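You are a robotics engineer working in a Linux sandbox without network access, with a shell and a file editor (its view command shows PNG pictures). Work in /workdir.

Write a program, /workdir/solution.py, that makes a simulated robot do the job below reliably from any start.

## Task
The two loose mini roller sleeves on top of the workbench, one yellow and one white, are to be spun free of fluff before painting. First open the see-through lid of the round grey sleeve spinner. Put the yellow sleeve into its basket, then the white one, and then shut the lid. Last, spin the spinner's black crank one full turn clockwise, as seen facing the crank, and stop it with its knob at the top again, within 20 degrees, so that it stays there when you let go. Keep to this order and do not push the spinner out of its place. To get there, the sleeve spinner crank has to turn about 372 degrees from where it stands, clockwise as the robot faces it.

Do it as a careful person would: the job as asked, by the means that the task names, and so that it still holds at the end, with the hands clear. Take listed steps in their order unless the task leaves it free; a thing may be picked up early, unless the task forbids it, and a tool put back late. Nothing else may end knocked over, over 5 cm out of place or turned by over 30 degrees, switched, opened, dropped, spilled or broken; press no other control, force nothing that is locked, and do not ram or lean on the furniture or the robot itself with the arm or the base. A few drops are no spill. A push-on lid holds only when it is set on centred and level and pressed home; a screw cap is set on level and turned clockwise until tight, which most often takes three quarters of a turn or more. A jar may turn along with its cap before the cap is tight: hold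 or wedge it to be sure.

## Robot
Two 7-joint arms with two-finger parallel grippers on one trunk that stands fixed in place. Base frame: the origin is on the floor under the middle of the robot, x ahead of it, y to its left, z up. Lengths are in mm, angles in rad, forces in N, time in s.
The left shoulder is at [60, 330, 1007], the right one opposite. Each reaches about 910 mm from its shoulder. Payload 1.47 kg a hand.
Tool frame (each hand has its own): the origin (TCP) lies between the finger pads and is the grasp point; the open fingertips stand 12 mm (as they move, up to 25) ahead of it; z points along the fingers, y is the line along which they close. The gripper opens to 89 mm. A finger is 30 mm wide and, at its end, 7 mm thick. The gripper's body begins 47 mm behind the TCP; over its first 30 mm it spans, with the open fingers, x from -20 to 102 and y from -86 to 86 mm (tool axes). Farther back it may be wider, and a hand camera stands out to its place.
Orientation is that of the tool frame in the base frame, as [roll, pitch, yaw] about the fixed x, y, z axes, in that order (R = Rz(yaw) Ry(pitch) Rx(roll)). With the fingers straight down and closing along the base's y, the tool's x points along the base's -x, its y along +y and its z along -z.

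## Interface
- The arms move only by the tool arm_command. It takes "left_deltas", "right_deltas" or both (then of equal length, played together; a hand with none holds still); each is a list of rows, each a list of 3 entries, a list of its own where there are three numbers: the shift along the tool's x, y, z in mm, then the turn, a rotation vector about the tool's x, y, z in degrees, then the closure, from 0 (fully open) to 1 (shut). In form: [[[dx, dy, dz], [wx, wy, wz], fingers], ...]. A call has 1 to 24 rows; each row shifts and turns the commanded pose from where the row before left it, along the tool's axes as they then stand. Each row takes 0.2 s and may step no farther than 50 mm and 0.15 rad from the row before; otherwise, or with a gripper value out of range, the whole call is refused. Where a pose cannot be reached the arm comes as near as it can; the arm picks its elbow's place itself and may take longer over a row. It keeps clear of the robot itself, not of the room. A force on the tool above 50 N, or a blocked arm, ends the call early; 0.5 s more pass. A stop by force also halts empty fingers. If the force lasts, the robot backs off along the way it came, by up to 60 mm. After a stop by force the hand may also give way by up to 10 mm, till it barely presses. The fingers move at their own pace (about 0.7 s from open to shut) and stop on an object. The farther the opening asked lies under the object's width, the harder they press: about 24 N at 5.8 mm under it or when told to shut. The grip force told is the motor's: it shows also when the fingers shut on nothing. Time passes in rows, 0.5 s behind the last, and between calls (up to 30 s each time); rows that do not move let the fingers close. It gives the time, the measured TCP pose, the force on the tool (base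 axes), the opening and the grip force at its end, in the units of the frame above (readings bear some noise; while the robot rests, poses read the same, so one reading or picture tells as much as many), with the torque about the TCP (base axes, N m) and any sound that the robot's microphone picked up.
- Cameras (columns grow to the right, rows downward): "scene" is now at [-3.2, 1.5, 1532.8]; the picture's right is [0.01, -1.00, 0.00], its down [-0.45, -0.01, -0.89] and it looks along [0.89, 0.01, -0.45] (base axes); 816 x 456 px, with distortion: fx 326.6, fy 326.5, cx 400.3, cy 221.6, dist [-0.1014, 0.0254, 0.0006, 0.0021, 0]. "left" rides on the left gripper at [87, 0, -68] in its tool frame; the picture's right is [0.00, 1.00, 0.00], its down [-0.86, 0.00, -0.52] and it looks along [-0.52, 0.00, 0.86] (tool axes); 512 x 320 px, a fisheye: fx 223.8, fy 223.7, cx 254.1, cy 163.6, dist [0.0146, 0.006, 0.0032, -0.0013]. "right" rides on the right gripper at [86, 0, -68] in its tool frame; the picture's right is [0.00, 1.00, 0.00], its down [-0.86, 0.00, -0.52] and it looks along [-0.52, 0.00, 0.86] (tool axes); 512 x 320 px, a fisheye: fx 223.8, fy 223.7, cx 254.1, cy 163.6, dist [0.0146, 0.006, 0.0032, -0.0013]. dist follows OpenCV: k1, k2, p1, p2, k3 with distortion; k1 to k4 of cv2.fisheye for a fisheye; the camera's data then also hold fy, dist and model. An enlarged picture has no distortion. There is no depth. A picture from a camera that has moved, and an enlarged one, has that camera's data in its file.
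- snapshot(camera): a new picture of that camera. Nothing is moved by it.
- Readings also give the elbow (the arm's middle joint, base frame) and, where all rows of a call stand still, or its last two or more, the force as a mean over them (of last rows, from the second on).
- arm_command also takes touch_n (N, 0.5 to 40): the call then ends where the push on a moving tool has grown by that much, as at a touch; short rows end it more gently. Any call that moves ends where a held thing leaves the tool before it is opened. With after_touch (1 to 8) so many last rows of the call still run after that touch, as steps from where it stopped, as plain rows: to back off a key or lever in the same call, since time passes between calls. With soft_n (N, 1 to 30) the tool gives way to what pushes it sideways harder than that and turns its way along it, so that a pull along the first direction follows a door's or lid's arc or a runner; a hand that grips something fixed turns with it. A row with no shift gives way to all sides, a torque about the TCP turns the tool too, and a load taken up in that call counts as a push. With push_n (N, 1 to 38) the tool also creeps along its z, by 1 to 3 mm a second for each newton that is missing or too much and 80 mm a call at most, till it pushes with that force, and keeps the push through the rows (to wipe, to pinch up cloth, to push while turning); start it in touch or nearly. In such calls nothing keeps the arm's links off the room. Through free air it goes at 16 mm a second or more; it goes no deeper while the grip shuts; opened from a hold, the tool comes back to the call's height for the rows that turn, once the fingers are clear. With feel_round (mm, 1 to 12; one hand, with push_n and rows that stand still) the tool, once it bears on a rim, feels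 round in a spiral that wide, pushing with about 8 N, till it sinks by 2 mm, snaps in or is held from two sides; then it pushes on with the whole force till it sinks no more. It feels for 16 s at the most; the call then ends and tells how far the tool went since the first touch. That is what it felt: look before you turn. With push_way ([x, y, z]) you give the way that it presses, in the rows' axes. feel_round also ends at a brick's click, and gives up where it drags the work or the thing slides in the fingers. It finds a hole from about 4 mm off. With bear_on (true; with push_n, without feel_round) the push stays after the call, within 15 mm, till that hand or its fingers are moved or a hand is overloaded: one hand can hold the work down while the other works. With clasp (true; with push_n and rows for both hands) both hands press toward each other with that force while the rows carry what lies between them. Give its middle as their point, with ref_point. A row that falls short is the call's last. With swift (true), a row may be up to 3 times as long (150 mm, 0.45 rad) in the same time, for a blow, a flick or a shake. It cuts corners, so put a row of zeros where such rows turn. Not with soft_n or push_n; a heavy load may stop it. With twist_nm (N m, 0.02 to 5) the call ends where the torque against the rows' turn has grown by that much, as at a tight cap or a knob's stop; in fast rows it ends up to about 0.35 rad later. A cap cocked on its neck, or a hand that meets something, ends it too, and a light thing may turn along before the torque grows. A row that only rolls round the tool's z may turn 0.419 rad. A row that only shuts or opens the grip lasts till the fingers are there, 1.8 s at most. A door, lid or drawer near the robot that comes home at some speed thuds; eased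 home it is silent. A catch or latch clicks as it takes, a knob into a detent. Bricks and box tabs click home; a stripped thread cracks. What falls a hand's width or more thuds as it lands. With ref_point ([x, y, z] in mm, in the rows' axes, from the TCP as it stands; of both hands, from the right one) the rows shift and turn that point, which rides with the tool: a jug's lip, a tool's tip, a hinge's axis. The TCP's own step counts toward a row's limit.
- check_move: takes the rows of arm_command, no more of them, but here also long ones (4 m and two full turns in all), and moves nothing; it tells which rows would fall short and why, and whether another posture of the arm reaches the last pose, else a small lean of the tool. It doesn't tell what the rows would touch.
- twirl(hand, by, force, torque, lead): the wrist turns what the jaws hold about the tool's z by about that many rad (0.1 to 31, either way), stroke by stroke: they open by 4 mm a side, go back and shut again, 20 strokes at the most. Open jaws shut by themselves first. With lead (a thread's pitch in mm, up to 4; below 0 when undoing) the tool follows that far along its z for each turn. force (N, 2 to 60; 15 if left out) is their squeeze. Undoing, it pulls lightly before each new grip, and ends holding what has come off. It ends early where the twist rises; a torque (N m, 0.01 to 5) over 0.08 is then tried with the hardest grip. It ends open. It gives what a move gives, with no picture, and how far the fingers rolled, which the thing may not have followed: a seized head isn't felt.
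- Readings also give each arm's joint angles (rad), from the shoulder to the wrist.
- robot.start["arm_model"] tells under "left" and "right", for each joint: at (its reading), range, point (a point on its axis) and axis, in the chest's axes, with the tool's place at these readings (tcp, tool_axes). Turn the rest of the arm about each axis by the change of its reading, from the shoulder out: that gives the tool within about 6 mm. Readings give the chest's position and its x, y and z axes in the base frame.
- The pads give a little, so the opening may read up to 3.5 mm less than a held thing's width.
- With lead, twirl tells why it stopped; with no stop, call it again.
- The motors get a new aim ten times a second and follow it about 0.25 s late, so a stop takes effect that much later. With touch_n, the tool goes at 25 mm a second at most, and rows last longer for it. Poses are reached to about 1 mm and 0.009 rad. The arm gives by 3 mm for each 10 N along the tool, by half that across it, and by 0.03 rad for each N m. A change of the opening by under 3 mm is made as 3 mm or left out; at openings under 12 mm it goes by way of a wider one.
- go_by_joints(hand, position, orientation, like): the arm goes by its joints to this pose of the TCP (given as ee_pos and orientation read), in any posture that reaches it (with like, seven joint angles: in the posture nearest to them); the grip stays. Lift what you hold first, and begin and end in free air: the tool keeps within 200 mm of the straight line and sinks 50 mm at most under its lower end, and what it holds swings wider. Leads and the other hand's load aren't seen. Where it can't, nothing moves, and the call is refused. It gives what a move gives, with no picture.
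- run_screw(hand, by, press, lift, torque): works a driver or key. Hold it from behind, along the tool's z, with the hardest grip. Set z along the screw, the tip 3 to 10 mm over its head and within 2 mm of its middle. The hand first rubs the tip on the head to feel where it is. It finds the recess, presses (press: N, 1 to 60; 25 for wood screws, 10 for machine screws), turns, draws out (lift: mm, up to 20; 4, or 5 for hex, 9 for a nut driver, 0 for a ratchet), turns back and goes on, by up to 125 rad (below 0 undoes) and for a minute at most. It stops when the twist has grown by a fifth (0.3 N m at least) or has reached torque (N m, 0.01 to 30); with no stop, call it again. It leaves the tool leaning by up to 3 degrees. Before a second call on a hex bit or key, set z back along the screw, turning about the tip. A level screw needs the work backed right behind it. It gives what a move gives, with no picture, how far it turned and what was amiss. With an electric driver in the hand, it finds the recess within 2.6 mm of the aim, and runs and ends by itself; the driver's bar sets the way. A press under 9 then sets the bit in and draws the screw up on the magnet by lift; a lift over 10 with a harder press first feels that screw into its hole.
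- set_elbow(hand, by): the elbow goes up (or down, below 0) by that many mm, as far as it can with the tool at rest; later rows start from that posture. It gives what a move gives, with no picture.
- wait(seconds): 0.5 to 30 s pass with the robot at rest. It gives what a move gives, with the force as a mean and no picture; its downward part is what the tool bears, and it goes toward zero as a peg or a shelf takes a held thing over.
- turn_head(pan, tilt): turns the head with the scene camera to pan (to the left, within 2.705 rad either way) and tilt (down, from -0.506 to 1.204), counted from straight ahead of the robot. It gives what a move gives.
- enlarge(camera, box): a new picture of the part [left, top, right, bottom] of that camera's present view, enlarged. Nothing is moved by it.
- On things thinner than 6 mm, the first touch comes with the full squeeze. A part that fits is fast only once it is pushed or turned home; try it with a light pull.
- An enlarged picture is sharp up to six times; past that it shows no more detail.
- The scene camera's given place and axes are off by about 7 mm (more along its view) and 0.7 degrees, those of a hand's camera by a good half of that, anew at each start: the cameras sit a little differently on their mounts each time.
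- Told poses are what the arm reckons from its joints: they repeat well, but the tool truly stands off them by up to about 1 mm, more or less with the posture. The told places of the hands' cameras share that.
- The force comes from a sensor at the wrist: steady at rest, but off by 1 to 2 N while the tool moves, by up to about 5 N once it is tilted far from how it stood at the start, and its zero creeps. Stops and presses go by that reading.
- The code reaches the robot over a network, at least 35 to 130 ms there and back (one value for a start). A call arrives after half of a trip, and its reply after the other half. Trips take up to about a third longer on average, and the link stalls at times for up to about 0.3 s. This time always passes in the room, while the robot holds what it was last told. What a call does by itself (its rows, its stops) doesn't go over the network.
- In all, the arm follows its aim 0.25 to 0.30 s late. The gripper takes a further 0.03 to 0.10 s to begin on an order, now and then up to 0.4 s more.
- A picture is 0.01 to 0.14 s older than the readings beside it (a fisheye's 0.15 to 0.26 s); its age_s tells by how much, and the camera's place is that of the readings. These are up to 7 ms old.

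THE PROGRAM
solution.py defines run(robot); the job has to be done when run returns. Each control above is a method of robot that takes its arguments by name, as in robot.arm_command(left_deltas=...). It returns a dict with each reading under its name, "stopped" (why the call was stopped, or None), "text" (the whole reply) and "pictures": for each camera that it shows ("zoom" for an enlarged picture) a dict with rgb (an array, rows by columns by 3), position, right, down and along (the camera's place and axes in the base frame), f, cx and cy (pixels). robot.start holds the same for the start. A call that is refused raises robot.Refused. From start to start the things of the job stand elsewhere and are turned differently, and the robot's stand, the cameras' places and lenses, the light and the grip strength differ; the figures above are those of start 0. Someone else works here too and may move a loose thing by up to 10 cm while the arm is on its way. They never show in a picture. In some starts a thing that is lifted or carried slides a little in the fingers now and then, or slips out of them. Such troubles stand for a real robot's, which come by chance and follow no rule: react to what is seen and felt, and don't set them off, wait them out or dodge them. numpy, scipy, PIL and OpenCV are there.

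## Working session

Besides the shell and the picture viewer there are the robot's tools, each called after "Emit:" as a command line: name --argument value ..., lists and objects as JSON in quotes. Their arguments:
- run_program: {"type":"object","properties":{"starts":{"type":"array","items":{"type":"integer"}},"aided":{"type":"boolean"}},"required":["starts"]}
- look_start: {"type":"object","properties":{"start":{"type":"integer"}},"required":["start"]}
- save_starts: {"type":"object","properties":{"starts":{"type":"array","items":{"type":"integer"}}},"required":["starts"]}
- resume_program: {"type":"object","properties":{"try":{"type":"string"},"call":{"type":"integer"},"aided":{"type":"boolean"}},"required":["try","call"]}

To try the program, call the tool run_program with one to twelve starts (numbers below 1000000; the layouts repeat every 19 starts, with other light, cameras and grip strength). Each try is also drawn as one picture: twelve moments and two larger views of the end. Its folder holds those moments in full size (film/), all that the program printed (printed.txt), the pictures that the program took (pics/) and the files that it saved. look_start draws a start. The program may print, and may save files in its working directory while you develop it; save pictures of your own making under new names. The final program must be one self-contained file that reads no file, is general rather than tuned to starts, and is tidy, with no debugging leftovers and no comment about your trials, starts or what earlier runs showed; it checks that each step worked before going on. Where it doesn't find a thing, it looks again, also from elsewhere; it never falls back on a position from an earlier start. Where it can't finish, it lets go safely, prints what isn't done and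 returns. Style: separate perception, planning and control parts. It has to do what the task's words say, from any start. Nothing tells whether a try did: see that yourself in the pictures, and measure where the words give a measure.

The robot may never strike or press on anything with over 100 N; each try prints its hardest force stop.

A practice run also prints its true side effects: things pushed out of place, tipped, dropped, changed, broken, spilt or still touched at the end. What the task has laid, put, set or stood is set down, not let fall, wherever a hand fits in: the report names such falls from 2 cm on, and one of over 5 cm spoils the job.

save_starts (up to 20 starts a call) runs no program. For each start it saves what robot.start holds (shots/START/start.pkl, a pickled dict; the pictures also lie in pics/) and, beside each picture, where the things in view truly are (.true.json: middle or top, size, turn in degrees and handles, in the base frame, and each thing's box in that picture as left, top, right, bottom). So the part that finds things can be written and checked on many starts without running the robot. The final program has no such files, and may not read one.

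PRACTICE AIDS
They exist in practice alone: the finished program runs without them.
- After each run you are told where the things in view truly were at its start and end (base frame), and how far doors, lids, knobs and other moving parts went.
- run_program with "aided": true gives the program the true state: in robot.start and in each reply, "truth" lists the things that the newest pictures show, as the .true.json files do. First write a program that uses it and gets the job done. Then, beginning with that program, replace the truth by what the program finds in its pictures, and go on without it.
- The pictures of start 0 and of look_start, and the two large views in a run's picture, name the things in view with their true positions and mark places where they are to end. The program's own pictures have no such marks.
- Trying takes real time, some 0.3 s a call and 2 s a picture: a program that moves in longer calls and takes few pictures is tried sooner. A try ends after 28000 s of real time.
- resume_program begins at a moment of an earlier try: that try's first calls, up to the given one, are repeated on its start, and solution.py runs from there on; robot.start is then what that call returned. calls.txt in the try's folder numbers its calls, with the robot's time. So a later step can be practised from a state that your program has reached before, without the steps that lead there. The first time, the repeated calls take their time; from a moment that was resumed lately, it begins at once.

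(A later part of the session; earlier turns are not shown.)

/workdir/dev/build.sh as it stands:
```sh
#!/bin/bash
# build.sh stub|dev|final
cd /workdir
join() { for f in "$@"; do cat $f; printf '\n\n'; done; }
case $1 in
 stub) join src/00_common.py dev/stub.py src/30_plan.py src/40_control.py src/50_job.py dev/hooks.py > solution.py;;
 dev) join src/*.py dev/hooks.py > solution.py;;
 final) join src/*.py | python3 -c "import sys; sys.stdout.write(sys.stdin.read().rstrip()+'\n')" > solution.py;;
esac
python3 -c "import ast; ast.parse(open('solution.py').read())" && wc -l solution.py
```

Emit:
run_program --starts '[19,32,33,36,38,39,40,42,43,44,45,46]'

```text
start 19: the program ran to its end; ended at 366 s after 249 calls; force stops 0; side effects: none; picture: runs/027_start19/film.png
truly, at the start (base frame, mm): sleeve spinner lid middle [640.0, -89.0, 1112.0], turned to -0.0 degrees (shut 0.0, open 100.0); new mini sleeve middle [632.0, 286.0, 930.0], turned 51.0 degrees; new mini sleeve middle [665.0, 363.0, 930.0], turned 146.0 degrees; sleeve spinner crank middle [481.0, -72.0, 993.0], turned to 168.0 degrees (shut 0.0, open 360.0); sleeve spinner basket middle [640.0, -100.0, 1014.0], turned to 1008.0 degrees (shut 0.0, open 360.0)
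truly, at the end (base frame, mm): sleeve spinner lid middle [640.0, -89.0, 1112.0], turned to -0.0 degrees (shut 0.0, open 100.0); new mini sleeve middle [668.0, -89.0, 1027.0], turned 66.0 degrees; new mini sleeve middle [620.0, -116.0, 1027.0], turned 166.0 degrees; sleeve spinner crank middle [481.0, -79.0, 993.0], turned to 538.1 degrees (shut 0.0, open 360.0)
truly, parts that move: sleeve spinner lid turns from 0 (shut) to 100 (open) degrees: -0 at the start, -0 to 96.4 on the way, -0 at the end; sleeve spinner crank turns from 0 (shut) to 360 (open) degrees: 168 at the start, 167.9 to 538.1 on the way, 538.1 at the end; sleeve spinner basket turns from 0 (shut) to 360 (open) degrees: 1008 at the start, 1007.3 to 3228.5 on the way, 3228.5 at the end; sleeve spinner basket turns from 0 (shut) to 360 (open) degrees: 1008 at the start, 1007.3 to 1008 on the way, 1007.3 at the end; batten frame left screw turns from 0 (shut) to 1440 (open) degrees: -0 at the start, -0 to -0 on the way, -0 at the end; batten frame left screw shank slides from 0 (shut) to 12 (open) mm: 0 at the start, 0 to 0 on the way, 0 at the end; batten frame right screw turns from 0 (shut) to 1440 (open) degrees: -0 at the start, -0 to -0 on the way, -0 at the end; batten frame right screw shank slides from 0 (shut) to 12 (open) mm: 0 at the start, 0 to 0 on the way, 0 at the end
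Done: both sleeves are in the spinner, its lid is shut and its crank has gone round once.

start 32: the program ran to its end; ended at 407 s after 276 calls; force stops 0; side effects: none; picture: runs/027_start32/film.png
truly, at the start (base frame, mm): sleeve spinner lid middle [354.0, -551.0, 1112.0], turned to -0.0 degrees (shut 0.0, open 100.0); new mini sleeve middle [657.0, -402.0, 930.0], turned 135.0 degrees; new mini sleeve middle [385.0, -281.0, 930.0], turned -93.0 degrees; sleeve spinner crank middle [254.0, -427.0, 993.0], turned to 168.0 degrees (shut 0.0, open 360.0); sleeve spinner basket middle [346.0, -559.0, 1014.0], turned to 1008.0 degrees (shut 0.0, open 360.0); sleeve spinner middle [350.0, -555.0, 994.0], turned 135.0 degrees
truly, at the end (base frame, mm): sleeve spinner lid middle [354.0, -551.0, 1112.0], turned to -0.0 degrees (shut 0.0, open 100.0); new mini sleeve middle [373.0, -554.0, 1027.0], turned 151.0 degrees; new mini sleeve middle [318.0, -552.0, 1027.0], turned -100.0 degrees; sleeve spinner crank middle [250.0, -431.0, 993.0], turned to 537.1 degrees (shut 0.0, open 360.0); sleeve spinner basket middle [346.0, -559.0, 1014.0], turned to 3222.8 degrees (shut 0.0, open 360.0); sleeve spinner middle [350.0, -555.0, 994.0], turned 135.0 degrees
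truly, parts that move: sleeve spinner lid turns from 0 (shut) to 100 (open) degrees: -0 at the start, -0 to 95.8 on the way, -0 at the end; sleeve spinner crank turns from 0 (shut) to 360 (open) degrees: 168 at the start, 167.9 to 537.1 on the way, 537.1 at the end; sleeve spinner basket turns from 0 (shut) to 360 (open) degrees: 1008 at the start, 1007.6 to 3222.8 on the way, 3222.8 at the end; sleeve spinner basket turns from 0 (shut) to 360 (open) degrees: 1008 at the start, 1007.4 to 3222.8 on the way, 3222.8 at the end; heat gun switch slides from 0 (shut) to 14 (open) mm: 0 at the start, 0 to 0 on the way, 0 at the end; batten frame left screw turns from 0 (shut) to 1440 (open) degrees: -0 at the start, -0 to -0 on the way, -0 at the end; batten frame left screw shank slides from 0 (shut) to 12 (open) mm: 0 at the start, 0 to 0 on the way, 0 at the end; batten frame right screw turns from 0 (shut) to 1440 (open) degrees: -0 at the start, -0 to -0 on the way, -0 at the end
Done: both sleeves are in the spinner, its lid is shut and its crank has gone round once.

start 33: the program ran to its end; ended at 686 s after 497 calls; force stops 0; side effects: none; picture: runs/027_start33/film.png
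truly, at the start (base frame, mm): sleeve spinner lid middle [640.0, -139.0, 1112.0], turned to -0.0 degrees (shut 0.0, open 100.0); new mini sleeve middle [593.0, 187.0, 930.0], turned 23.0 degrees; new mini sleeve middle [879.0, 266.0, 930.0], turned 21.0 degrees; sleeve spinner crank middle [481.0, -122.0, 993.0], turned to 168.0 degrees (shut 0.0, open 360.0); sleeve spinner basket middle [640.0, -150.0, 1014.0], turned to 1008.0 degrees (shut 0.0, open 360.0)
truly, at the end (base frame, mm): sleeve spinner lid middle [640.0, -139.0, 1112.0], turned to -0.0 degrees (shut 0.0, open 100.0); new mini sleeve middle [647.0, -142.0, 1027.0], turned 37.0 degrees; new mini sleeve middle [619.0, -183.0, 1027.0], turned 78.0 degrees; sleeve spinner crank middle [481.0, -127.0, 993.0], turned to 535.8 degrees (shut 0.0, open 360.0)
truly, parts that move: sleeve spinner lid turns from 0 (shut) to 100 (open) degrees: -0 at the start, -0 to 96.4 on the way, -0 at the end; sleeve spinner crank turns from 0 (shut) to 360 (open) degrees: 168 at the start, 167.9 to 535.8 on the way, 535.8 at the end; sleeve spinner basket turns from 0 (shut) to 360 (open) degrees: 1008 at the start, 1007.4 to 3214.8 on the way, 3214.8 at the end; sleeve spinner basket turns from 0 (shut) to 360 (open) degrees: 1008 at the start, 1007.4 to 1008 on the way, 1007.4 at the end; batten frame left screw turns from 0 (shut) to 1440 (open) degrees: -0 at the start, -0 to -0 on the way, -0 at the end; batten frame left screw shank slides from 0 (shut) to 12 (open) mm: 0 at the start, 0 to 0 on the way, 0 at the end; batten frame right screw turns from 0 (shut) to 1440 (open) degrees: -0 at the start, -0 to -0 on the way, -0 at the end; batten frame right screw shank slides from 0 (shut) to 12 (open) mm: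 0 at the start, 0 to 0 on the way, 0 at the end
Done: both sleeves are in the spinner, its lid is shut and its crank has gone round once.

start 36: the program ran to its end; ended at 412 s after 288 calls; force stops 0; side effects: none; picture: runs/027_start36/film.png
truly, at the start (base frame, mm): sleeve spinner lid middle [640.0, -89.0, 1112.0], turned to -0.0 degrees (shut 0.0, open 100.0); new mini sleeve middle [689.0, 344.0, 930.0], turned -6.0 degrees; new mini sleeve middle [704.0, 247.0, 930.0], turned -40.0 degrees; sleeve spinner crank middle [481.0, -72.0, 993.0], turned to 168.0 degrees (shut 0.0, open 360.0); sleeve spinner basket middle [640.0, -100.0, 1014.0], turned to 1008.0 degrees (shut 0.0, open 360.0)
truly, at the end (base frame, mm): sleeve spinner lid middle [640.0, -89.0, 1112.0], turned to -0.0 degrees (shut 0.0, open 100.0); new mini sleeve middle [670.0, -93.0, 1027.0], turned 4.0 degrees; new mini sleeve middle [619.0, -112.0, 1027.0], turned -12.0 degrees; sleeve spinner crank middle [481.0, -78.0, 993.0], turned to 536.4 degrees (shut 0.0, open 360.0)
truly, parts that move: sleeve spinner lid turns from 0 (shut) to 100 (open) degrees: -0 at the start, -0 to 96.2 on the way, -0 at the end; sleeve spinner crank turns from 0 (shut) to 360 (open) degrees: 168 at the start, 167.8 to 536.4 on the way, 536.4 at the end; sleeve spinner basket turns from 0 (shut) to 360 (open) degrees: 1008 at the start, 1006.9 to 3218.6 on the way, 3218.6 at the end; sleeve spinner basket turns from 0 (shut) to 360 (open) degrees: 1008 at the start, 1006.9 to 1008 on the way, 1006.9 at the end; batten frame left screw turns from 0 (shut) to 1440 (open) degrees: -0 at the start, -0 to -0 on the way, -0 at the end; batten frame left screw shank slides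 from 0 (shut) to 12 (open) mm: 0 at the start, 0 to 0 on the way, 0 at the end; batten frame right screw turns from 0 (shut) to 1440 (open) degrees: -0 at the start, -0 to -0 on the way, -0 at the end; batten frame right screw shank slides from 0 (shut) to 12 (open) mm: 0 at the start, 0 to 0 on the way, 0 at the end
Done: both sleeves are in the spinner, its lid is shut and its crank has gone round once.

start 38: the program ran to its end; ended at 420 s after 283 calls; force stops 0; side effects: none; picture: runs/027_start38/film.png
truly, at the start (base frame, mm): sleeve spinner lid middle [640.0, -89.0, 1112.0], turned to -0.0 degrees (shut 0.0, open 100.0); new mini sleeve middle [632.0, 286.0, 930.0], turned 51.0 degrees; new mini sleeve middle [665.0, 363.0, 930.0], turned 146.0 degrees; sleeve spinner crank middle [481.0, -72.0, 993.0], turned to 168.0 degrees (shut 0.0, open 360.0); sleeve spinner basket middle [640.0, -100.0, 1014.0], turned to 1008.0 degrees (shut 0.0, open 360.0)
truly, at the end (base frame, mm): sleeve spinner lid middle [640.0, -89.0, 1112.0], turned to -0.0 degrees (shut 0.0, open 100.0); new mini sleeve middle [667.0, -86.0, 1027.0], turned 73.0 degrees; new mini sleeve middle [626.0, -117.0, 1027.0], turned 175.0 degrees; sleeve spinner crank middle [481.0, -80.0, 993.0], turned to 539.7 degrees (shut 0.0, open 360.0)
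truly, parts that move: sleeve spinner lid turns from 0 (shut) to 100 (open) degrees: -0 at the start, -0 to 96.5 on the way, -0 at the end; sleeve spinner crank turns from 0 (shut) to 360 (open) degrees: 168 at the start, 167.9 to 539.7 on the way, 539.7 at the end; sleeve spinner basket turns from 0 (shut) to 360 (open) degrees: 1008 at the start, 1007.3 to 3238 on the way, 3238 at the end; sleeve spinner basket turns from 0 (shut) to 360 (open) degrees: 1008 at the start, 1007.3 to 1008 on the way, 1007.3 at the end; batten frame left screw shank slides from 0 (shut) to 12 (open) mm: 0 at the start, 0 to 0 on the way, 0 at the end; batten frame left screw turns from 0 (shut) to 1440 (open) degrees: -0 at the start, -0 to -0 on the way, -0 at the end; batten frame right screw turns from 0 (shut) to 1440 (open) degrees: -0 at the start, -0 to -0 on the way, -0 at the end; batten frame right screw shank slides from 0 (shut) to 12 (open) mm: 0 at the start, 0 to 0 on the way, 0 at the end
Done: both sleeves are in the spinner, its lid is shut and its crank has gone round once.

start 39: the program ran to its end; ended at 491 s after 349 calls; force stops 0; side effects: none; picture: runs/027_start39/film.png
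truly, at the start (base frame, mm): sleeve spinner lid middle [640.0, -139.0, 1112.0], turned to -0.0 degrees (shut 0.0, open 100.0); new mini sleeve middle [779.0, 144.0, 930.0], turned -166.0 degrees; new mini sleeve middle [478.0, 107.0, 930.0], turned -115.0 degrees; sleeve spinner crank middle [481.0, -122.0, 993.0], turned to 168.0 degrees (shut 0.0, open 360.0); sleeve spinner basket middle [640.0, -150.0, 1014.0], turned to 1008.0 degrees (shut 0.0, open 360.0)
truly, at the end (base frame, mm): sleeve spinner lid middle [640.0, -139.0, 1112.0], turned to -0.0 degrees (shut 0.0, open 100.0); new mini sleeve middle [670.0, -136.0, 1027.0], turned -126.0 degrees; new mini sleeve middle [623.0, -153.0, 1027.0], turned 163.0 degrees; sleeve spinner crank middle [481.0, -129.0, 993.0], turned to 538.3 degrees (shut 0.0, open 360.0)
truly, parts that move: sleeve spinner lid turns from 0 (shut) to 100 (open) degrees: -0 at the start, -0 to 96.5 on the way, -0 at the end; sleeve spinner crank turns from 0 (shut) to 360 (open) degrees: 168 at the start, 167.9 to 538.3 on the way, 538.3 at the end; sleeve spinner basket turns from 0 (shut) to 360 (open) degrees: 1008 at the start, 1007.3 to 3229.8 on the way, 3229.8 at the end; sleeve spinner basket turns from 0 (shut) to 360 (open) degrees: 1008 at the start, 1007.3 to 1008 on the way, 1007.3 at the end; heat gun switch slides from 0 (shut) to 14 (open) mm: 0 at the start, 0 to 0 on the way, 0 at the end; cordless driver direction switch slides from 0 (shut) to 14 (open) mm: 0 at the start, 0 to 0 on the way, 0 at the end; batten frame left screw turns from 0 (shut) to 1440 (open) degrees: -0 at the start, -0 to -0 on the way, -0 at the end; batten frame left screw shank slides from 0 (shut) to 12 (open) mm: 0 at the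 start, 0 to 0 on the way, 0 at the end
Done: both sleeves are in the spinner, its lid is shut and its crank has gone round once.

start 40: the program ran to its end; ended at 380 s after 258 calls; force stops 0; side effects: none; picture: runs/027_start40/film.png
truly, at the start (base frame, mm): sleeve spinner lid middle [690.0, -139.0, 1112.0], turned to -0.0 degrees (shut 0.0, open 100.0); new mini sleeve middle [619.0, 325.0, 930.0], turned 135.0 degrees; new mini sleeve middle [821.0, 180.0, 930.0], turned 32.0 degrees; sleeve spinner crank middle [531.0, -122.0, 993.0], turned to 168.0 degrees (shut 0.0, open 360.0)
truly, at the end (base frame, mm): sleeve spinner lid middle [690.0, -139.0, 1112.0], turned to -0.0 degrees (shut 0.0, open 100.0); new mini sleeve middle [696.0, -120.0, 1027.0], turned 159.0 degrees; new mini sleeve middle [673.0, -164.0, 1027.0], turned 81.0 degrees; sleeve spinner crank middle [531.0, -129.0, 993.0], turned to 539.1 degrees (shut 0.0, open 360.0)
truly, parts that move: sleeve spinner lid turns from 0 (shut) to 100 (open) degrees: -0 at the start, -0 to 96.5 on the way, -0 at the end; sleeve spinner crank turns from 0 (shut) to 360 (open) degrees: 168 at the start, 167.9 to 539.1 on the way, 539.1 at the end; sleeve spinner basket turns from 0 (shut) to 360 (open) degrees: 1008 at the start, 1007.2 to 3234.5 on the way, 3234.5 at the end; sleeve spinner basket turns from 0 (shut) to 360 (open) degrees: 1008 at the start, 1007.2 to 1008 on the way, 1007.2 at the end; batten frame left screw turns from 0 (shut) to 1440 (open) degrees: -0 at the start, -0 to -0 on the way, -0 at the end; batten frame right screw turns from 0 (shut) to 1440 (open) degrees: -0 at the start, -0 to -0 on the way, -0 at the end; batten frame left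 screw shank slides from 0 (shut) to 12 (open) mm: 0 at the start, 0 to 0 on the way, 0 at the end; batten frame right screw shank slides from 0 (shut) to 12 (open) mm: 0 at the start, 0 to 0 on the way, 0 at the end
Done: both sleeves are in the spinner, its lid is shut and its crank has gone round once.

start 42: the program ran to its end; ended at 440 s after 310 calls; force stops 0; side effects: none; picture: runs/027_start42/film.png
truly, at the start (base frame, mm): sleeve spinner lid middle [640.0, -39.0, 1112.0], turned to -0.0 degrees (shut 0.0, open 100.0); new mini sleeve middle [534.0, 398.0, 930.0], turned 107.0 degrees; new mini sleeve middle [648.0, 239.0, 930.0], turned 4.0 degrees; sleeve spinner crank middle [481.0, -22.0, 993.0], turned to 168.0 degrees (shut 0.0, open 360.0)
truly, at the end (base frame, mm): sleeve spinner lid middle [640.0, -39.0, 1112.0], turned to -0.0 degrees (shut 0.0, open 100.0); new mini sleeve middle [671.0, -52.0, 1027.0], turned 14.0 degrees; new mini sleeve middle [617.0, -57.0, 1027.0], turned 24.0 degrees; sleeve spinner crank middle [481.0, -26.0, 993.0], turned to 534.0 degrees (shut 0.0, open 360.0)
truly, parts that move: sleeve spinner lid turns from 0 (shut) to 100 (open) degrees: -0 at the start, -0 to 96.5 on the way, -0 at the end; sleeve spinner crank turns from 0 (shut) to 360 (open) degrees: 168 at the start, 167.9 to 534 on the way, 534 at the end; sleeve spinner basket turns from 0 (shut) to 360 (open) degrees: 1008 at the start, 1007.8 to 3204.2 on the way, 3204.2 at the end; sleeve spinner basket turns from 0 (shut) to 360 (open) degrees: 1008 at the start, 1007.4 to 2136.4 on the way, 2136.4 at the end; batten frame left screw turns from 0 (shut) to 1440 (open) degrees: -0 at the start, -0 to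 -0 on the way, -0 at the end; batten frame left screw shank slides from 0 (shut) to 12 (open) mm: 0 at the start, 0 to 0 on the way, 0 at the end; batten frame right screw turns from 0 (shut) to 1440 (open) degrees: -0 at the start, -0 to -0 on the way, -0 at the end; batten frame right screw shank slides from 0 (shut) to 12 (open) mm: 0 at the start, 0 to 0 on the way, 0 at the end
Done: both sleeves are in the spinner, its lid is shut and its crank has gone round once.

start 43: the program ran to its end; ended at 387 s after 261 calls; force stops 0; side effects: none; picture: runs/027_start43/film.png
truly, at the start (base frame, mm): sleeve spinner lid middle [640.0, -139.0, 1112.0], turned to -0.0 degrees (shut 0.0, open 100.0); new mini sleeve middle [521.0, 205.0, 930.0], turned -97.0 degrees; new mini sleeve middle [727.0, 88.0, 930.0], turned -14.0 degrees; sleeve spinner crank middle [481.0, -122.0, 993.0], turned to 168.0 degrees (shut 0.0, open 360.0); sleeve spinner basket middle [640.0, -150.0, 1014.0], turned to 1008.0 degrees (shut 0.0, open 360.0)
truly, at the end (base frame, mm): sleeve spinner lid middle [640.0, -139.0, 1112.0], turned to -0.0 degrees (shut 0.0, open 100.0); new mini sleeve middle [647.0, -125.0, 1027.0], turned -71.0 degrees; new mini sleeve middle [613.0, -162.0, 1027.0], turned 37.0 degrees; sleeve spinner crank middle [481.0, -129.0, 993.0], turned to 537.9 degrees (shut 0.0, open 360.0)
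truly, parts that move: sleeve spinner lid turns from 0 (shut) to 100 (open) degrees: -0 at the start, -0 to 96.3 on the way, -0 at the end; sleeve spinner crank turns from 0 (shut) to 360 (open) degrees: 168 at the start, 167.8 to 537.9 on the way, 537.9 at the end; sleeve spinner basket turns from 0 (shut) to 360 (open) degrees: 1008 at the start, 1007.1 to 3227.4 on the way, 3227.4 at the end; sleeve spinner basket turns from 0 (shut) to 360 (open) degrees: 1008 at the start, 1007.1 to 1008 on the way, 1007.1 at the end; batten frame left screw turns from 0 (shut) to 1440 (open) degrees: -0 at the start, -0 to -0 on the way, -0 at the end; batten frame left screw shank slides from 0 (shut) to 12 (open) mm: 0 at the start, 0 to 0 on the way, 0 at the end; heat gun switch slides from 0 (shut) to 14 (open) mm: 0 at the start, 0 to 0 on the way, 0 at the end
Done: both sleeves are in the spinner, its lid is shut and its crank has gone round once.

start 44: the program ran to its end; ended at 360 s after 251 calls; force stops 0; side effects: none; picture: runs/027_start44/film.png
truly, at the start (base frame, mm): sleeve spinner lid middle [640.0, -89.0, 1112.0], turned to -0.0 degrees (shut 0.0, open 100.0); new mini sleeve middle [774.0, 181.0, 930.0], turned 173.0 degrees; new mini sleeve middle [638.0, 235.0, 930.0], turned 123.0 degrees; sleeve spinner crank middle [481.0, -72.0, 993.0], turned to 168.0 degrees (shut 0.0, open 360.0); sleeve spinner basket middle [640.0, -100.0, 1014.0], turned to 1008.0 degrees (shut 0.0, open 360.0)
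truly, at the end (base frame, mm): sleeve spinner lid middle [640.0, -89.0, 1112.0], turned to -0.0 degrees (shut 0.0, open 100.0); new mini sleeve middle [671.0, -96.0, 1027.0], turned -158.0 degrees; new mini sleeve middle [623.0, -114.0, 1027.0], turned 156.0 degrees; sleeve spinner crank middle [481.0, -78.0, 993.0], turned to 536.7 degrees (shut 0.0, open 360.0)
truly, parts that move: sleeve spinner lid turns from 0 (shut) to 100 (open) degrees: -0 at the start, -0 to 96.8 on the way, -0 at the end; sleeve spinner crank turns from 0 (shut) to 360 (open) degrees: 168 at the start, 167.9 to 536.7 on the way, 536.7 at the end; sleeve spinner basket turns from 0 (shut) to 360 (open) degrees: 1008 at the start, 1007.3 to 3220.2 on the way, 3220.2 at the end; sleeve spinner basket turns from 0 (shut) to 360 (open) degrees: 1008 at the start, 1007.3 to 1008 on the way, 1007.3 at the end; heat gun switch slides from 0 (shut) to 14 (open) mm: 0 at the start, 0 to 0 on the way, 0 at the end; cordless driver direction switch slides from 0 (shut) to 14 (open) mm: 0 at the start, 0 to 0 on the way, 0 at the end; batten frame left screw turns from 0 (shut) to 1440 (open) degrees: -0 at the start, -0 to -0 on the way, -0 at the end; batten frame left screw shank slides from 0 (shut) to 12 (open) mm: 0 at the start, 0 to 0 on the way, 0 at the end
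Done: both sleeves are in the spinner, its lid is shut and its crank has gone round once.

start 45: the program ran to its end; ended at 363 s after 248 calls; force stops 0; side effects: none; picture: runs/027_start45/film.png
truly, at the start (base frame, mm): sleeve spinner lid middle [640.0, -139.0, 1112.0], turned to -0.0 degrees (shut 0.0, open 100.0); new mini sleeve middle [540.0, 304.0, 930.0], turned -127.0 degrees; new mini sleeve middle [593.0, 246.0, 930.0], turned 6.0 degrees; sleeve spinner crank middle [481.0, -122.0, 993.0], turned to 168.0 degrees (shut 0.0, open 360.0); sleeve spinner basket middle [640.0, -150.0, 1014.0], turned to 1008.0 degrees (shut 0.0, open 360.0)
truly, at the end (base frame, mm): sleeve spinner lid middle [640.0, -139.0, 1112.0], turned to -0.0 degrees (shut 0.0, open 100.0); new mini sleeve middle [671.0, -142.0, 1027.0], turned -107.0 degrees; new mini sleeve middle [625.0, -157.0, 1027.0], turned 33.0 degrees; sleeve spinner crank middle [481.0, -128.0, 993.0], turned to 536.9 degrees (shut 0.0, open 360.0)
truly, parts that move: sleeve spinner lid turns from 0 (shut) to 100 (open) degrees: -0 at the start, -0 to 96.9 on the way, -0 at the end; sleeve spinner crank turns from 0 (shut) to 360 (open) degrees: 168 at the start, 167.9 to 536.9 on the way, 536.9 at the end; sleeve spinner basket turns from 0 (shut) to 360 (open) degrees: 1008 at the start, 1007.5 to 3221.4 on the way, 3221.4 at the end; sleeve spinner basket turns from 0 (shut) to 360 (open) degrees: 1008 at the start, 1007.5 to 1008 on the way, 1007.5 at the end; batten frame left screw turns from 0 (shut) to 1440 (open) degrees: -0 at the start, -0 to -0 on the way, -0 at the end; batten frame left screw shank slides from 0 (shut) to 12 (open) mm: 0 at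 the start, 0 to 0 on the way, 0 at the end; batten frame right screw turns from 0 (shut) to 1440 (open) degrees: -0 at the start, -0 to -0 on the way, -0 at the end; batten frame right screw shank slides from 0 (shut) to 12 (open) mm: 0 at the start, 0 to 0 on the way, 0 at the end
Done: both sleeves are in the spinner, its lid is shut and its crank has gone round once.

start 46: the program ran to its end; ended at 373 s after 261 calls; force stops 0; side effects: none; picture: runs/027_start46/film.png
truly, at the start (base frame, mm): sleeve spinner lid middle [690.0, -89.0, 1112.0], turned to -0.0 degrees (shut 0.0, open 100.0); new mini sleeve middle [553.0, 260.0, 930.0], turned 106.0 degrees; new mini sleeve middle [705.0, 86.0, 930.0], turned -65.0 degrees; sleeve spinner crank middle [531.0, -72.0, 993.0], turned to 168.0 degrees (shut 0.0, open 360.0)
truly, at the end (base frame, mm): sleeve spinner lid middle [690.0, -89.0, 1112.0], turned to -0.0 degrees (shut 0.0, open 100.0); new mini sleeve middle [705.0, -79.0, 1027.0], turned 105.0 degrees; new mini sleeve middle [659.0, -110.0, 1027.0], turned 3.0 degrees; sleeve spinner crank middle [531.0, -77.0, 993.0], turned to 535.4 degrees (shut 0.0, open 360.0)
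truly, parts that move: sleeve spinner lid turns from 0 (shut) to 100 (open) degrees: -0 at the start, -0 to 96.4 on the way, -0 at the end; sleeve spinner crank turns from 0 (shut) to 360 (open) degrees: 168 at the start, 167.9 to 535.4 on the way, 535.4 at the end; sleeve spinner basket turns from 0 (shut) to 360 (open) degrees: 1008 at the start, 1007.5 to 3212.2 on the way, 3212.2 at the end; sleeve spinner basket turns from 0 (shut) to 360 (open) degrees: 1008 at the start, 1007.2 to 2143.1 on the way, 2143.1 at the end; batten frame left screw turns from 0 (shut) to 1440 (open) degrees: -0 at the start, -0 to -0 on the way, -0 at the end; batten frame left screw shank slides from 0 (shut) to 12 (open) mm: 0 at the start, 0 to 0 on the way, 0 at the end; batten frame right screw turns from 0 (shut) to 1440 (open) degrees: -0 at the start, -0 to -0 on the way, -0 at the end; heat gun switch slides from 0 (shut) to 14 (open) mm: 0 at the start, 0 to 0 on the way, 0 at the end
Done: both sleeves are in the spinner, its lid is shut and its crank has gone round once.
```

```bash
cd /workdir; cp solution.py dev/good_027.py.txt; mkdir -p dev/src_027 && cp src/* dev/src_027/; ls runs/027_start33 runs/027_start33/film; grep -n -i -E "leaves|left the|slip|thud|stopped" runs/027_start33/calls.txt | head -30; head -5 runs/027_start33/calls.txt; cat runs/027_start33/printed.txt
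```

```text
runs/027_start33:
calls.txt
film
film.png
pics
printed.txt
solution.py

runs/027_start33/film:
00_0s.png
01_30s.png
02_77s.png
03_115s.png
04_162s.png
05_239s.png
06_325s.png
07_461s.png
08_519s.png
09_587s.png
10_641s.png
11_686s.png
1 1.2 s go_by_joints
2 3.2 s go_by_joints
3 4.5 s go_by_joints
4 6.8 s go_by_joints
5 8.6 s go_by_joints
Done: both sleeves are in the spinner, its lid is shut and its crank has gone round once.
```

View /workdir/runs/027_start33/film.png

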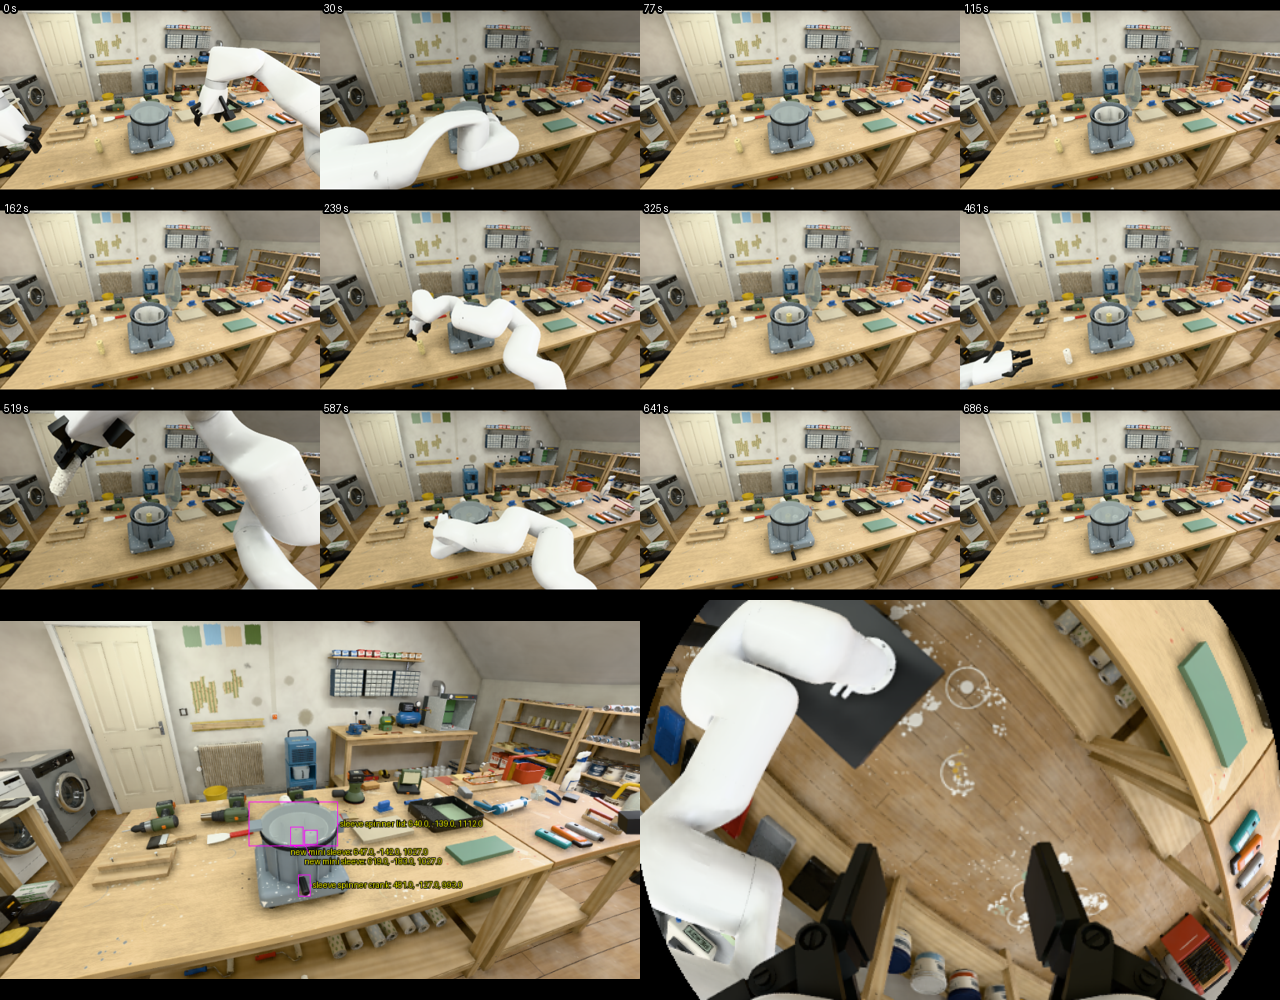

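```bash
cd /workdir; cat dev/show.py; awk '{print $1,$2,$4}' runs/027_start33/calls.txt | awk '{ if ($3!=p) printf "\n%s %s %s", $1,$2,$3; else printf "+"; p=$3}' | sed -n 60,200p | tr '\n' ';' | cut -c1-4000; ls runs/027_start33/pics | grep png | tr '\n' ' '
```

```text
# show.py run pattern [max] : montage of the pictures whose callers match
import sys,json,glob,os,re,cv2,numpy as np
sys.path.insert(0,'/workdir/dev')
run,pat=sys.argv[1:3]
d=f'/workdir/runs/{run}'; L=json.load(open(d+'/log.json'))
F=[f for f in sorted(glob.glob(d+'/pics/*.png')) if not os.path.basename(f).startswith('000')]
S=[(e,f) for e,f in zip(L,F) if re.search(pat,f"{e['n']} {e['call']} {e['kw']['camera']} {e['who']}")]
a,b=(list(map(int,sys.argv[3].split(':'))) if len(sys.argv)>3 else (0,12))
S=S[a:b]; W,H=400,300; cols=4
out=np.zeros((H*((len(S)+cols-1)//cols),W*cols,3),np.uint8)
for i,(e,f) in enumerate(S):
    im=cv2.imread(f); k=min(W/im.shape[1],H/im.shape[0]); im=cv2.resize(im,None,fx=k,fy=k,interpolation=cv2.INTER_AREA)[:H,:W]
    cv2.putText(im,f"{e['n']} {e['kw']['camera']}",(4,16),0,0.55,(0,0,255),2)
    out[i//cols*H:][:im.shape[0],i%cols*W:][:,:im.shape[1]]=im
cv2.imwrite('/workdir/dev/out.png',out); print(len(S))
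101 137.4 wait;102 137.5 snapshot;103 137.6 enlarge;104 140.2 arm_command;105 141.3 wait;106 141.4 snapshot;107 141.5 enlarge;108 144.0 arm_command;109 145.0 wait;110 145.1 snapshot;111 145.2 enlarge;112 146.1 arm_command++++++;119 157.2 go_by_joints+++;123 162.8 wait;124 162.8 snapshot;125 163.6 enlarge++;128 166.7 go_by_joints++;131 171.7 arm_command;132 172.8 wait;133 173.0 snapshot;134 173.1 enlarge+++;138 181.4 go_by_joints+;140 184.1 arm_command+;142 186.9 wait;143 186.9 snapshot;144 187.0 enlarge;145 189.7 arm_command;146 190.7 wait;147 190.8 snapshot;148 190.9 enlarge;149 193.3 arm_command;150 194.4 wait;151 194.4 snapshot;152 194.5 enlarge;153 195.5 arm_command+++++;159 203.4 go_by_joints++;162 207.3 wait;163 207.4 snapshot;164 208.2 enlarge++;167 212.5 go_by_joints+;169 216.0 arm_command;170 217.0 wait;171 217.1 snapshot;172 217.2 enlarge+++;176 226.7 go_by_joints++++;181 236.7 arm_command+;183 239.9 wait;184 239.9 snapshot;185 240.0 enlarge;186 242.7 arm_command;187 243.7 wait;188 243.8 snapshot;189 243.9 enlarge;190 246.3 arm_command;191 247.4 wait;192 247.4 snapshot;193 247.5 enlarge;194 248.4 arm_command++++;199 256.7 go_by_joints++;202 260.9 arm_command++;205 263.9 wait;206 263.9 snapshot;207 270.3 arm_command++++;212 278.7 wait;213 278.8 snapshot;214 278.9 enlarge;215 280.7 arm_command;216 283.2 go_by_joints++++;221 290.0 wait;222 290.1 snapshot;223 290.8 enlarge+;225 297.6 go_by_joints++;228 302.2 arm_command+;230 304.6 wait;231 304.6 snapshot;232 304.8 enlarge;233 307.4 arm_command;234 308.5 wait;235 308.6 snapshot;236 308.6 enlarge;237 311.2 arm_command;238 312.3 wait;239 312.4 snapshot;240 312.5 enlarge;241 313.3 arm_command+++++;247 321.7 go_by_joints++;250 325.7 wait;251 325.8 snapshot;252 326.6 enlarge+;254 329.6 go_by_joints++;257 334.2 arm_command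;258 335.2 wait;259 335.3 snapshot;260 335.4 enlarge+++;264 341.8 go_by_joints+;266 344.1 arm_command+;268 346.0 wait;269 346.1 snapshot;270 346.1 enlarge;271 348.9 arm_command;272 349.9 wait;273 350.0 snapshot;274 350.1 enlarge;275 352.5 arm_command;276 353.6 wait;277 353.7 snapshot;278 353.7 enlarge;279 354.6 arm_command++++;284 363.9 go_by_joints;285 364.5 arm_command+;287 367.8 go_by_joints++;290 372.3 wait;291 372.4 snapshot;292 373.2 enlarge+++;296 376.1 go_by_joints++++;301 384.2 arm_command+;303 386.6 wait;304 386.7 snapshot;305 386.8 enlarge;306 390.1 arm_command;307 392.2 go_by_joints+;309 395.0 arm_command+;311 397.7 wait;312 397.8 snapshot;313 397.9 enlarge+;315 401.5 arm_command;316 403.3 go_by_joints+++++++;324 418.6 arm_command+;326 420.5 wait;327 420.5 snapshot;328 420.6 enlarge;329 423.3 arm_command;330 424.4 wait;331 424.5 snapshot;332 424.6 enlarge;333 427.8 arm_command;334 428.9 wait;335 428.9 snapshot;336 429.0 enlarge;337 429.9 arm_command++++;342 439.3 go_by_joints++;
000_left.png 000_right.png 000_scene.png 008_scene.png 009_zoom.png 010_zoom.png 012_scene.png 013_zoom.png 023_left.png 024_zoom.png 028_left.png 029_zoom.png 035_left.png 036_zoom.png 047_right.png 048_zoom.png 054_right.png 055_zoom.png 064_right.png 065_zoom.png 075_scene.png 076_zoom.png 077_zoom.png 078_zoom.png 085_right.png 102_scene.png 103_zoom.png 104_zoom.png 105_zoom.png 107_scene.png 108_zoom.png 109_zoom.png 110_zoom.png 120_right.png 121_zoom.png 124_right.png 125_zoom.png 129_right.png 130_zoom.png 145_scene.png 146_zoom.png 147_zoom.png 148_zoom.png 155_left.png 156_zoom.png 157_zoom.png 158_zoom.png 159_zoom.png 166_left.png 167_zoom.png 170_left.png 171_zoom.png 175_left.png 176_zoom.png 188_scene.png 189_zoom.png 190_zoom.png 191_zoom.png 196_left.png 197_zoom.png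 198_zoom.png 199_zoom.png 200_zoom.png 211_right.png 212_zoom.png 215_right.png 216_zoom.png 219_right.png 220_zoom.png 234_right.png 242_right.png 243_zoom.png 252_scene.png 253_zoom.png 254_zoom.png 261_left.png 262_zoom.png 266_left.png 267_zoom.png 270_left.png 271_zoom.png 283_scene.png 284_zoom.png 285_zoom.png 291_left.png 292_zoom.png 293_zoom.png 294_zoom.png 295_zoom.png 302_left.png 303_zoom.png 306_left.png 307_zoom.png 310_left.png 311_zoom.png 325_scene.png 326_zoom.png 327_zoom.png 328_zoom.png 329_zoom.png 338_right.png 339_zoom.png 347_right.png 348_zoom.png 349_zoom.png 363_left.png 364_zoom.png 367_left.png 368_zoom.png 371_left.png 372_zoom.png 386_left.png 398_scene.png 399_zoom.png 400_zoom.png 406_left.png 407_zoom.png 408_zoom.png 409_zoom.png 410_zoom.png 423_right.png 424_zoom.png 427_right.png 428_zoom.png 431_right.png 432_zoom.png 450_right.png 457_right.png 458_zoom.png 467_scene.png 468_zoom.png 475_right.png 490_scene.png 491_zoom.png 493_scene.png 494_zoom.png 500_right.png 516_scene.png 517_zoom.png 524_left.png 540_scene.png 541_zoom.png 
```

```bash
cd /workdir; cat dev/hooks.py; dev/build.sh dev
```

```text
# ---------------- development hooks
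import json, time, sys
np.set_printoptions(precision=2, suppress=True, linewidth=200)
def brief(truth):
    out=[]
    for t in truth or []:
        n=t['name'].split()[-1]
        if n=='sleeve': out.append(f"sl{[round(v) for v in t['centre']]}t{t.get('tilt')}")
        elif n=='spinner': out.append(f"sp{[round(v) for v in t['centre']]}y{t.get('yaw')}")
        elif n in('lid','crank'): out.append(f"{n}{t['now']}")
    return ' '.join(out)
import builtins
LOG=open('log.txt','w'); _print=builtins.print
def print(*a):
    t=' '.join(map(str,a)); LOG.write(t+'\n'); LOG.flush()
    if t.startswith(('Not done','NOTE')) or 'REFUSED' in t and 'found no way' not in t: _print(t[:300])
class Proxy:
    def __init__(s, robot):
        s.r=robot; s.start=robot.start; s.Refused=robot.Refused; s.n=0; s.truth=robot.start.get('truth'); s.last=robot.start; s.log=[]; s.t0=time.process_time()
    def __getattr__(s, name):
        def call(**kw):
            f=sys._getframe(1); who=[]
            while f and len(who)<6:
                who.append(f.f_code.co_name); f=f.f_back
            who='<'.join(w for w in who if w not in('<lambda>','run','_run','<module>'))
            s.n+=1
            try: o=getattr(s.r,name)(**kw)
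            except s.Refused as e:
                print(s.n,name,who,'REFUSED',e); raise
            if o.get('truth') is not None: s.truth=o['truth']
            if 'left_ee_pos' in o: s.last=o
            side=kw.get('hand') or ('left' if 'left_deltas' in kw else 'right' if 'right_deltas' in kw else None)
            line=f"{s.n} t={o.get('t')} cpu={time.process_time()-s.t0:.0f} {name} {who}"
            if name=='check_move': line+=' '+o['text'][:300].replace('\n',' ')
            elif side:
                line+=f" {side[0]} p={o[side+'_ee_pos']} F={o[side+'_contact_force']} w={o[side+'_grip_width']} q={np.array(o[side+'_joint angles'])}"
                if name=='go_by_joints': line+=f" dq={np.abs(np.array(o[side+'_joint angles'])-kw['like']).max():.2f}"
            if o.get('stopped'): line+=' STOPPED '+o['stopped']
            for k in o:
                if 'sound' in k and o[k]: line+=f' SOUND {o[k]}'
            if name in('snapshot','enlarge'):
                line+=' '+brief(o.get('truth'))
                s.log.append(dict(n=s.n,call=name,who=who,kw={k:(v if isinstance(v,str) else list(map(float,v))) for k,v in kw.items()},truth=o.get('truth'),
                    state={k:v for k,v in s.last.items() if k.startswith(('left','right','head'))}))
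                json.dump(s.log,open('log.json','w'),default=lambda a:np.asarray(a).tolist())
            LOG.write(line+'\n'); LOG.flush()
            if 'STOPPED' in line and 'as much as was asked' not in line or 'SOUND' in line: _print(line.split(' q=')[0][:150],line.split('STOPPED')[-1][:75] if 'STOPPED' in line else line.split('SOUND')[-1])
            return o
        return call
_run=run
_gts=Job.go_to_start
def gts(self,plan):
    d=plan.detail
    if isinstance(d,Drop): d=(d.foot.round(),np.degrees(d[1:4]).round(),round(d.short))
    elif isinstance(d,(Fork,np.ndarray)): d=np.degrees(d).round()
    elif isinstance(d,Grasp): d=(round(np.degrees(d.tilt)),d.ahead,d.opening,d.sleeve.centre,d.sleeve.axis)
    print('PLAN',plan.side,round(plan.cost,2),d,plan.joints[0],plan.joints[-2] if len(plan.joints)>1 else '')
    a=_gts(self,plan)
    print('ARRIVED dq=%.2f balls=%.0f'%(np.abs(a.joints-plan.joints[0]).max(),np.linalg.norm(a.chain.balls(a.joints)-a.chain.balls(plan.joints[0]),axis=2).max()))
    return a
Job.go_to_start=gts
_fs=fit_sleeve
def fit_sleeve(view,cue,sleeve,screens):
    r=_fs(view,cue,sleeve,screens); print('   FIT',view.camera,cue,r[0].centre,r[0].axis,round(float(r[1]),2)); return r
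_fb=find_in_basket
def find_in_basket(view,cue,floor):
    r=_fb(view,cue,floor); print('   BASKET',view.camera,cue,r[0].centre,r[0].axis,round(float(r[1]),2)); return r
def logged(cls,name,show=lambda r:r):
    f=getattr(cls,name)
    def g(self,*a,**k):
        try: r=f(self,*a,**k)
        except Trouble as e:
            print('NOTE trouble in',name,e) if 'held thing' not in str(e) else 0; raise
        print('  =',name,[x for x in a if isinstance(x,str)],show(r))
        if name in('spinner_in_place','sleeve_ahead','sleeve_in_basket','stand','pick') and not r: print('NOTE',name,[x for x in a if isinstance(x,str)],r)
        if name=='search': print('NOTE search',a)
        return r
    setattr(cls,name,g)
for n in 'find_spinner calibrate track_spinner spinner_in_place standing_sleeve sleeve_on_bench sleeve_in_basket sleeve_ahead'.split(): logged(Eyes,n)
for n in 'survey swing_lid put_in turn_crank search stand'.split(): logged(Job,n)
logged(Job,'pick',lambda r:r and r.side)
def run(robot):
    p=Proxy(robot)
    _run(p)
    print('NOTE calls',p.n,'t',p.last.get('t'),'cpu %.0f'%(time.process_time()-p.t0))
1953 solution.py
```

Emit:
run_program --starts '[33]'

```text
start 33: the program ran to its end; ended at 458 s after 315 calls; force stops 0; side effects: none; picture: runs/028_start33/film.png
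truly, at the start (base frame, mm): sleeve spinner lid middle [640.0, -139.0, 1112.0], turned to -0.0 degrees (shut 0.0, open 100.0); new mini sleeve middle [593.0, 187.0, 930.0], turned 23.0 degrees; new mini sleeve middle [879.0, 266.0, 930.0], turned 21.0 degrees; sleeve spinner crank middle [481.0, -122.0, 993.0], turned to 168.0 degrees (shut 0.0, open 360.0); sleeve spinner basket middle [640.0, -150.0, 1014.0], turned to 1008.0 degrees (shut 0.0, open 360.0)
truly, at the end (base frame, mm): sleeve spinner lid middle [640.0, -139.0, 1112.0], turned to -0.0 degrees (shut 0.0, open 100.0); new mini sleeve middle [644.0, -126.0, 1027.0], turned 62.0 degrees; new mini sleeve middle [642.0, -182.0, 1027.0], turned 47.0 degrees; sleeve spinner crank middle [481.0, -130.0, 993.0], turned to 539.6 degrees (shut 0.0, open 360.0)
truly, parts that move: sleeve spinner lid turns from 0 (shut) to 100 (open) degrees: -0 at the start, -0 to 96.3 on the way, -0 at the end; sleeve spinner crank turns from 0 (shut) to 360 (open) degrees: 168 at the start, 167.8 to 539.6 on the way, 539.6 at the end; sleeve spinner basket turns from 0 (shut) to 360 (open) degrees: 1008 at the start, 1007.1 to 3237.7 on the way, 3237.7 at the end; sleeve spinner basket turns from 0 (shut) to 360 (open) degrees: 1008 at the start, 1007.3 to 1008 on the way, 1007.3 at the end; batten frame left screw turns from 0 (shut) to 1440 (open) degrees: -0 at the start, -0 to -0 on the way, -0 at the end; batten frame left screw shank slides from 0 (shut) to 12 (open) mm: 0 at the start, 0 to 0 on the way, 0 at the end; batten frame right screw turns from 0 (shut) to 1440 (open) degrees: -0 at the start, -0 to -0 on the way, -0 at the end; batten frame right screw shank slides from 0 (shut) to 12 (open) mm: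 0 at the start, 0 to 0 on the way, 0 at the end
NOTE search ('white',)
NOTE calls 315 t 457.5 cpu 52
```

```bash
cd /workdir; cat > dev/pics.py <<'E'
# pics.py run n n n ... : montage of a run's pictures by number
import sys,glob,cv2,numpy as np
d=f'/workdir/runs/{sys.argv[1]}/pics/'
F=[glob.glob(d+'%03d_*.png'%int(n))[0] for n in sys.argv[2:]]
W,H,cols=400,260,4
out=np.zeros((H*((len(F)+cols-1)//cols),W*cols,3),np.uint8)
for i,f in enumerate(F):
    im=cv2.imread(f); k=min(W/im.shape[1],H/im.shape[0]); im=cv2.resize(im,None,fx=k,fy=k,interpolation=cv2.INTER_AREA)[:H,:W]
    cv2.putText(im,f.split('/')[-1][:-4],(4,16),0,0.55,(0,0,255),2)
    out[i//cols*H:][:im.shape[0],i%cols*W:][:,:im.shape[1]]=im
cv2.imwrite('/workdir/dev/out.png',out)
E
python3 dev/pics.py 027_start33 107 129 145 155 175 188 196 219 252 270 283 291 310 325 338 347
```

```text
(no output)
```

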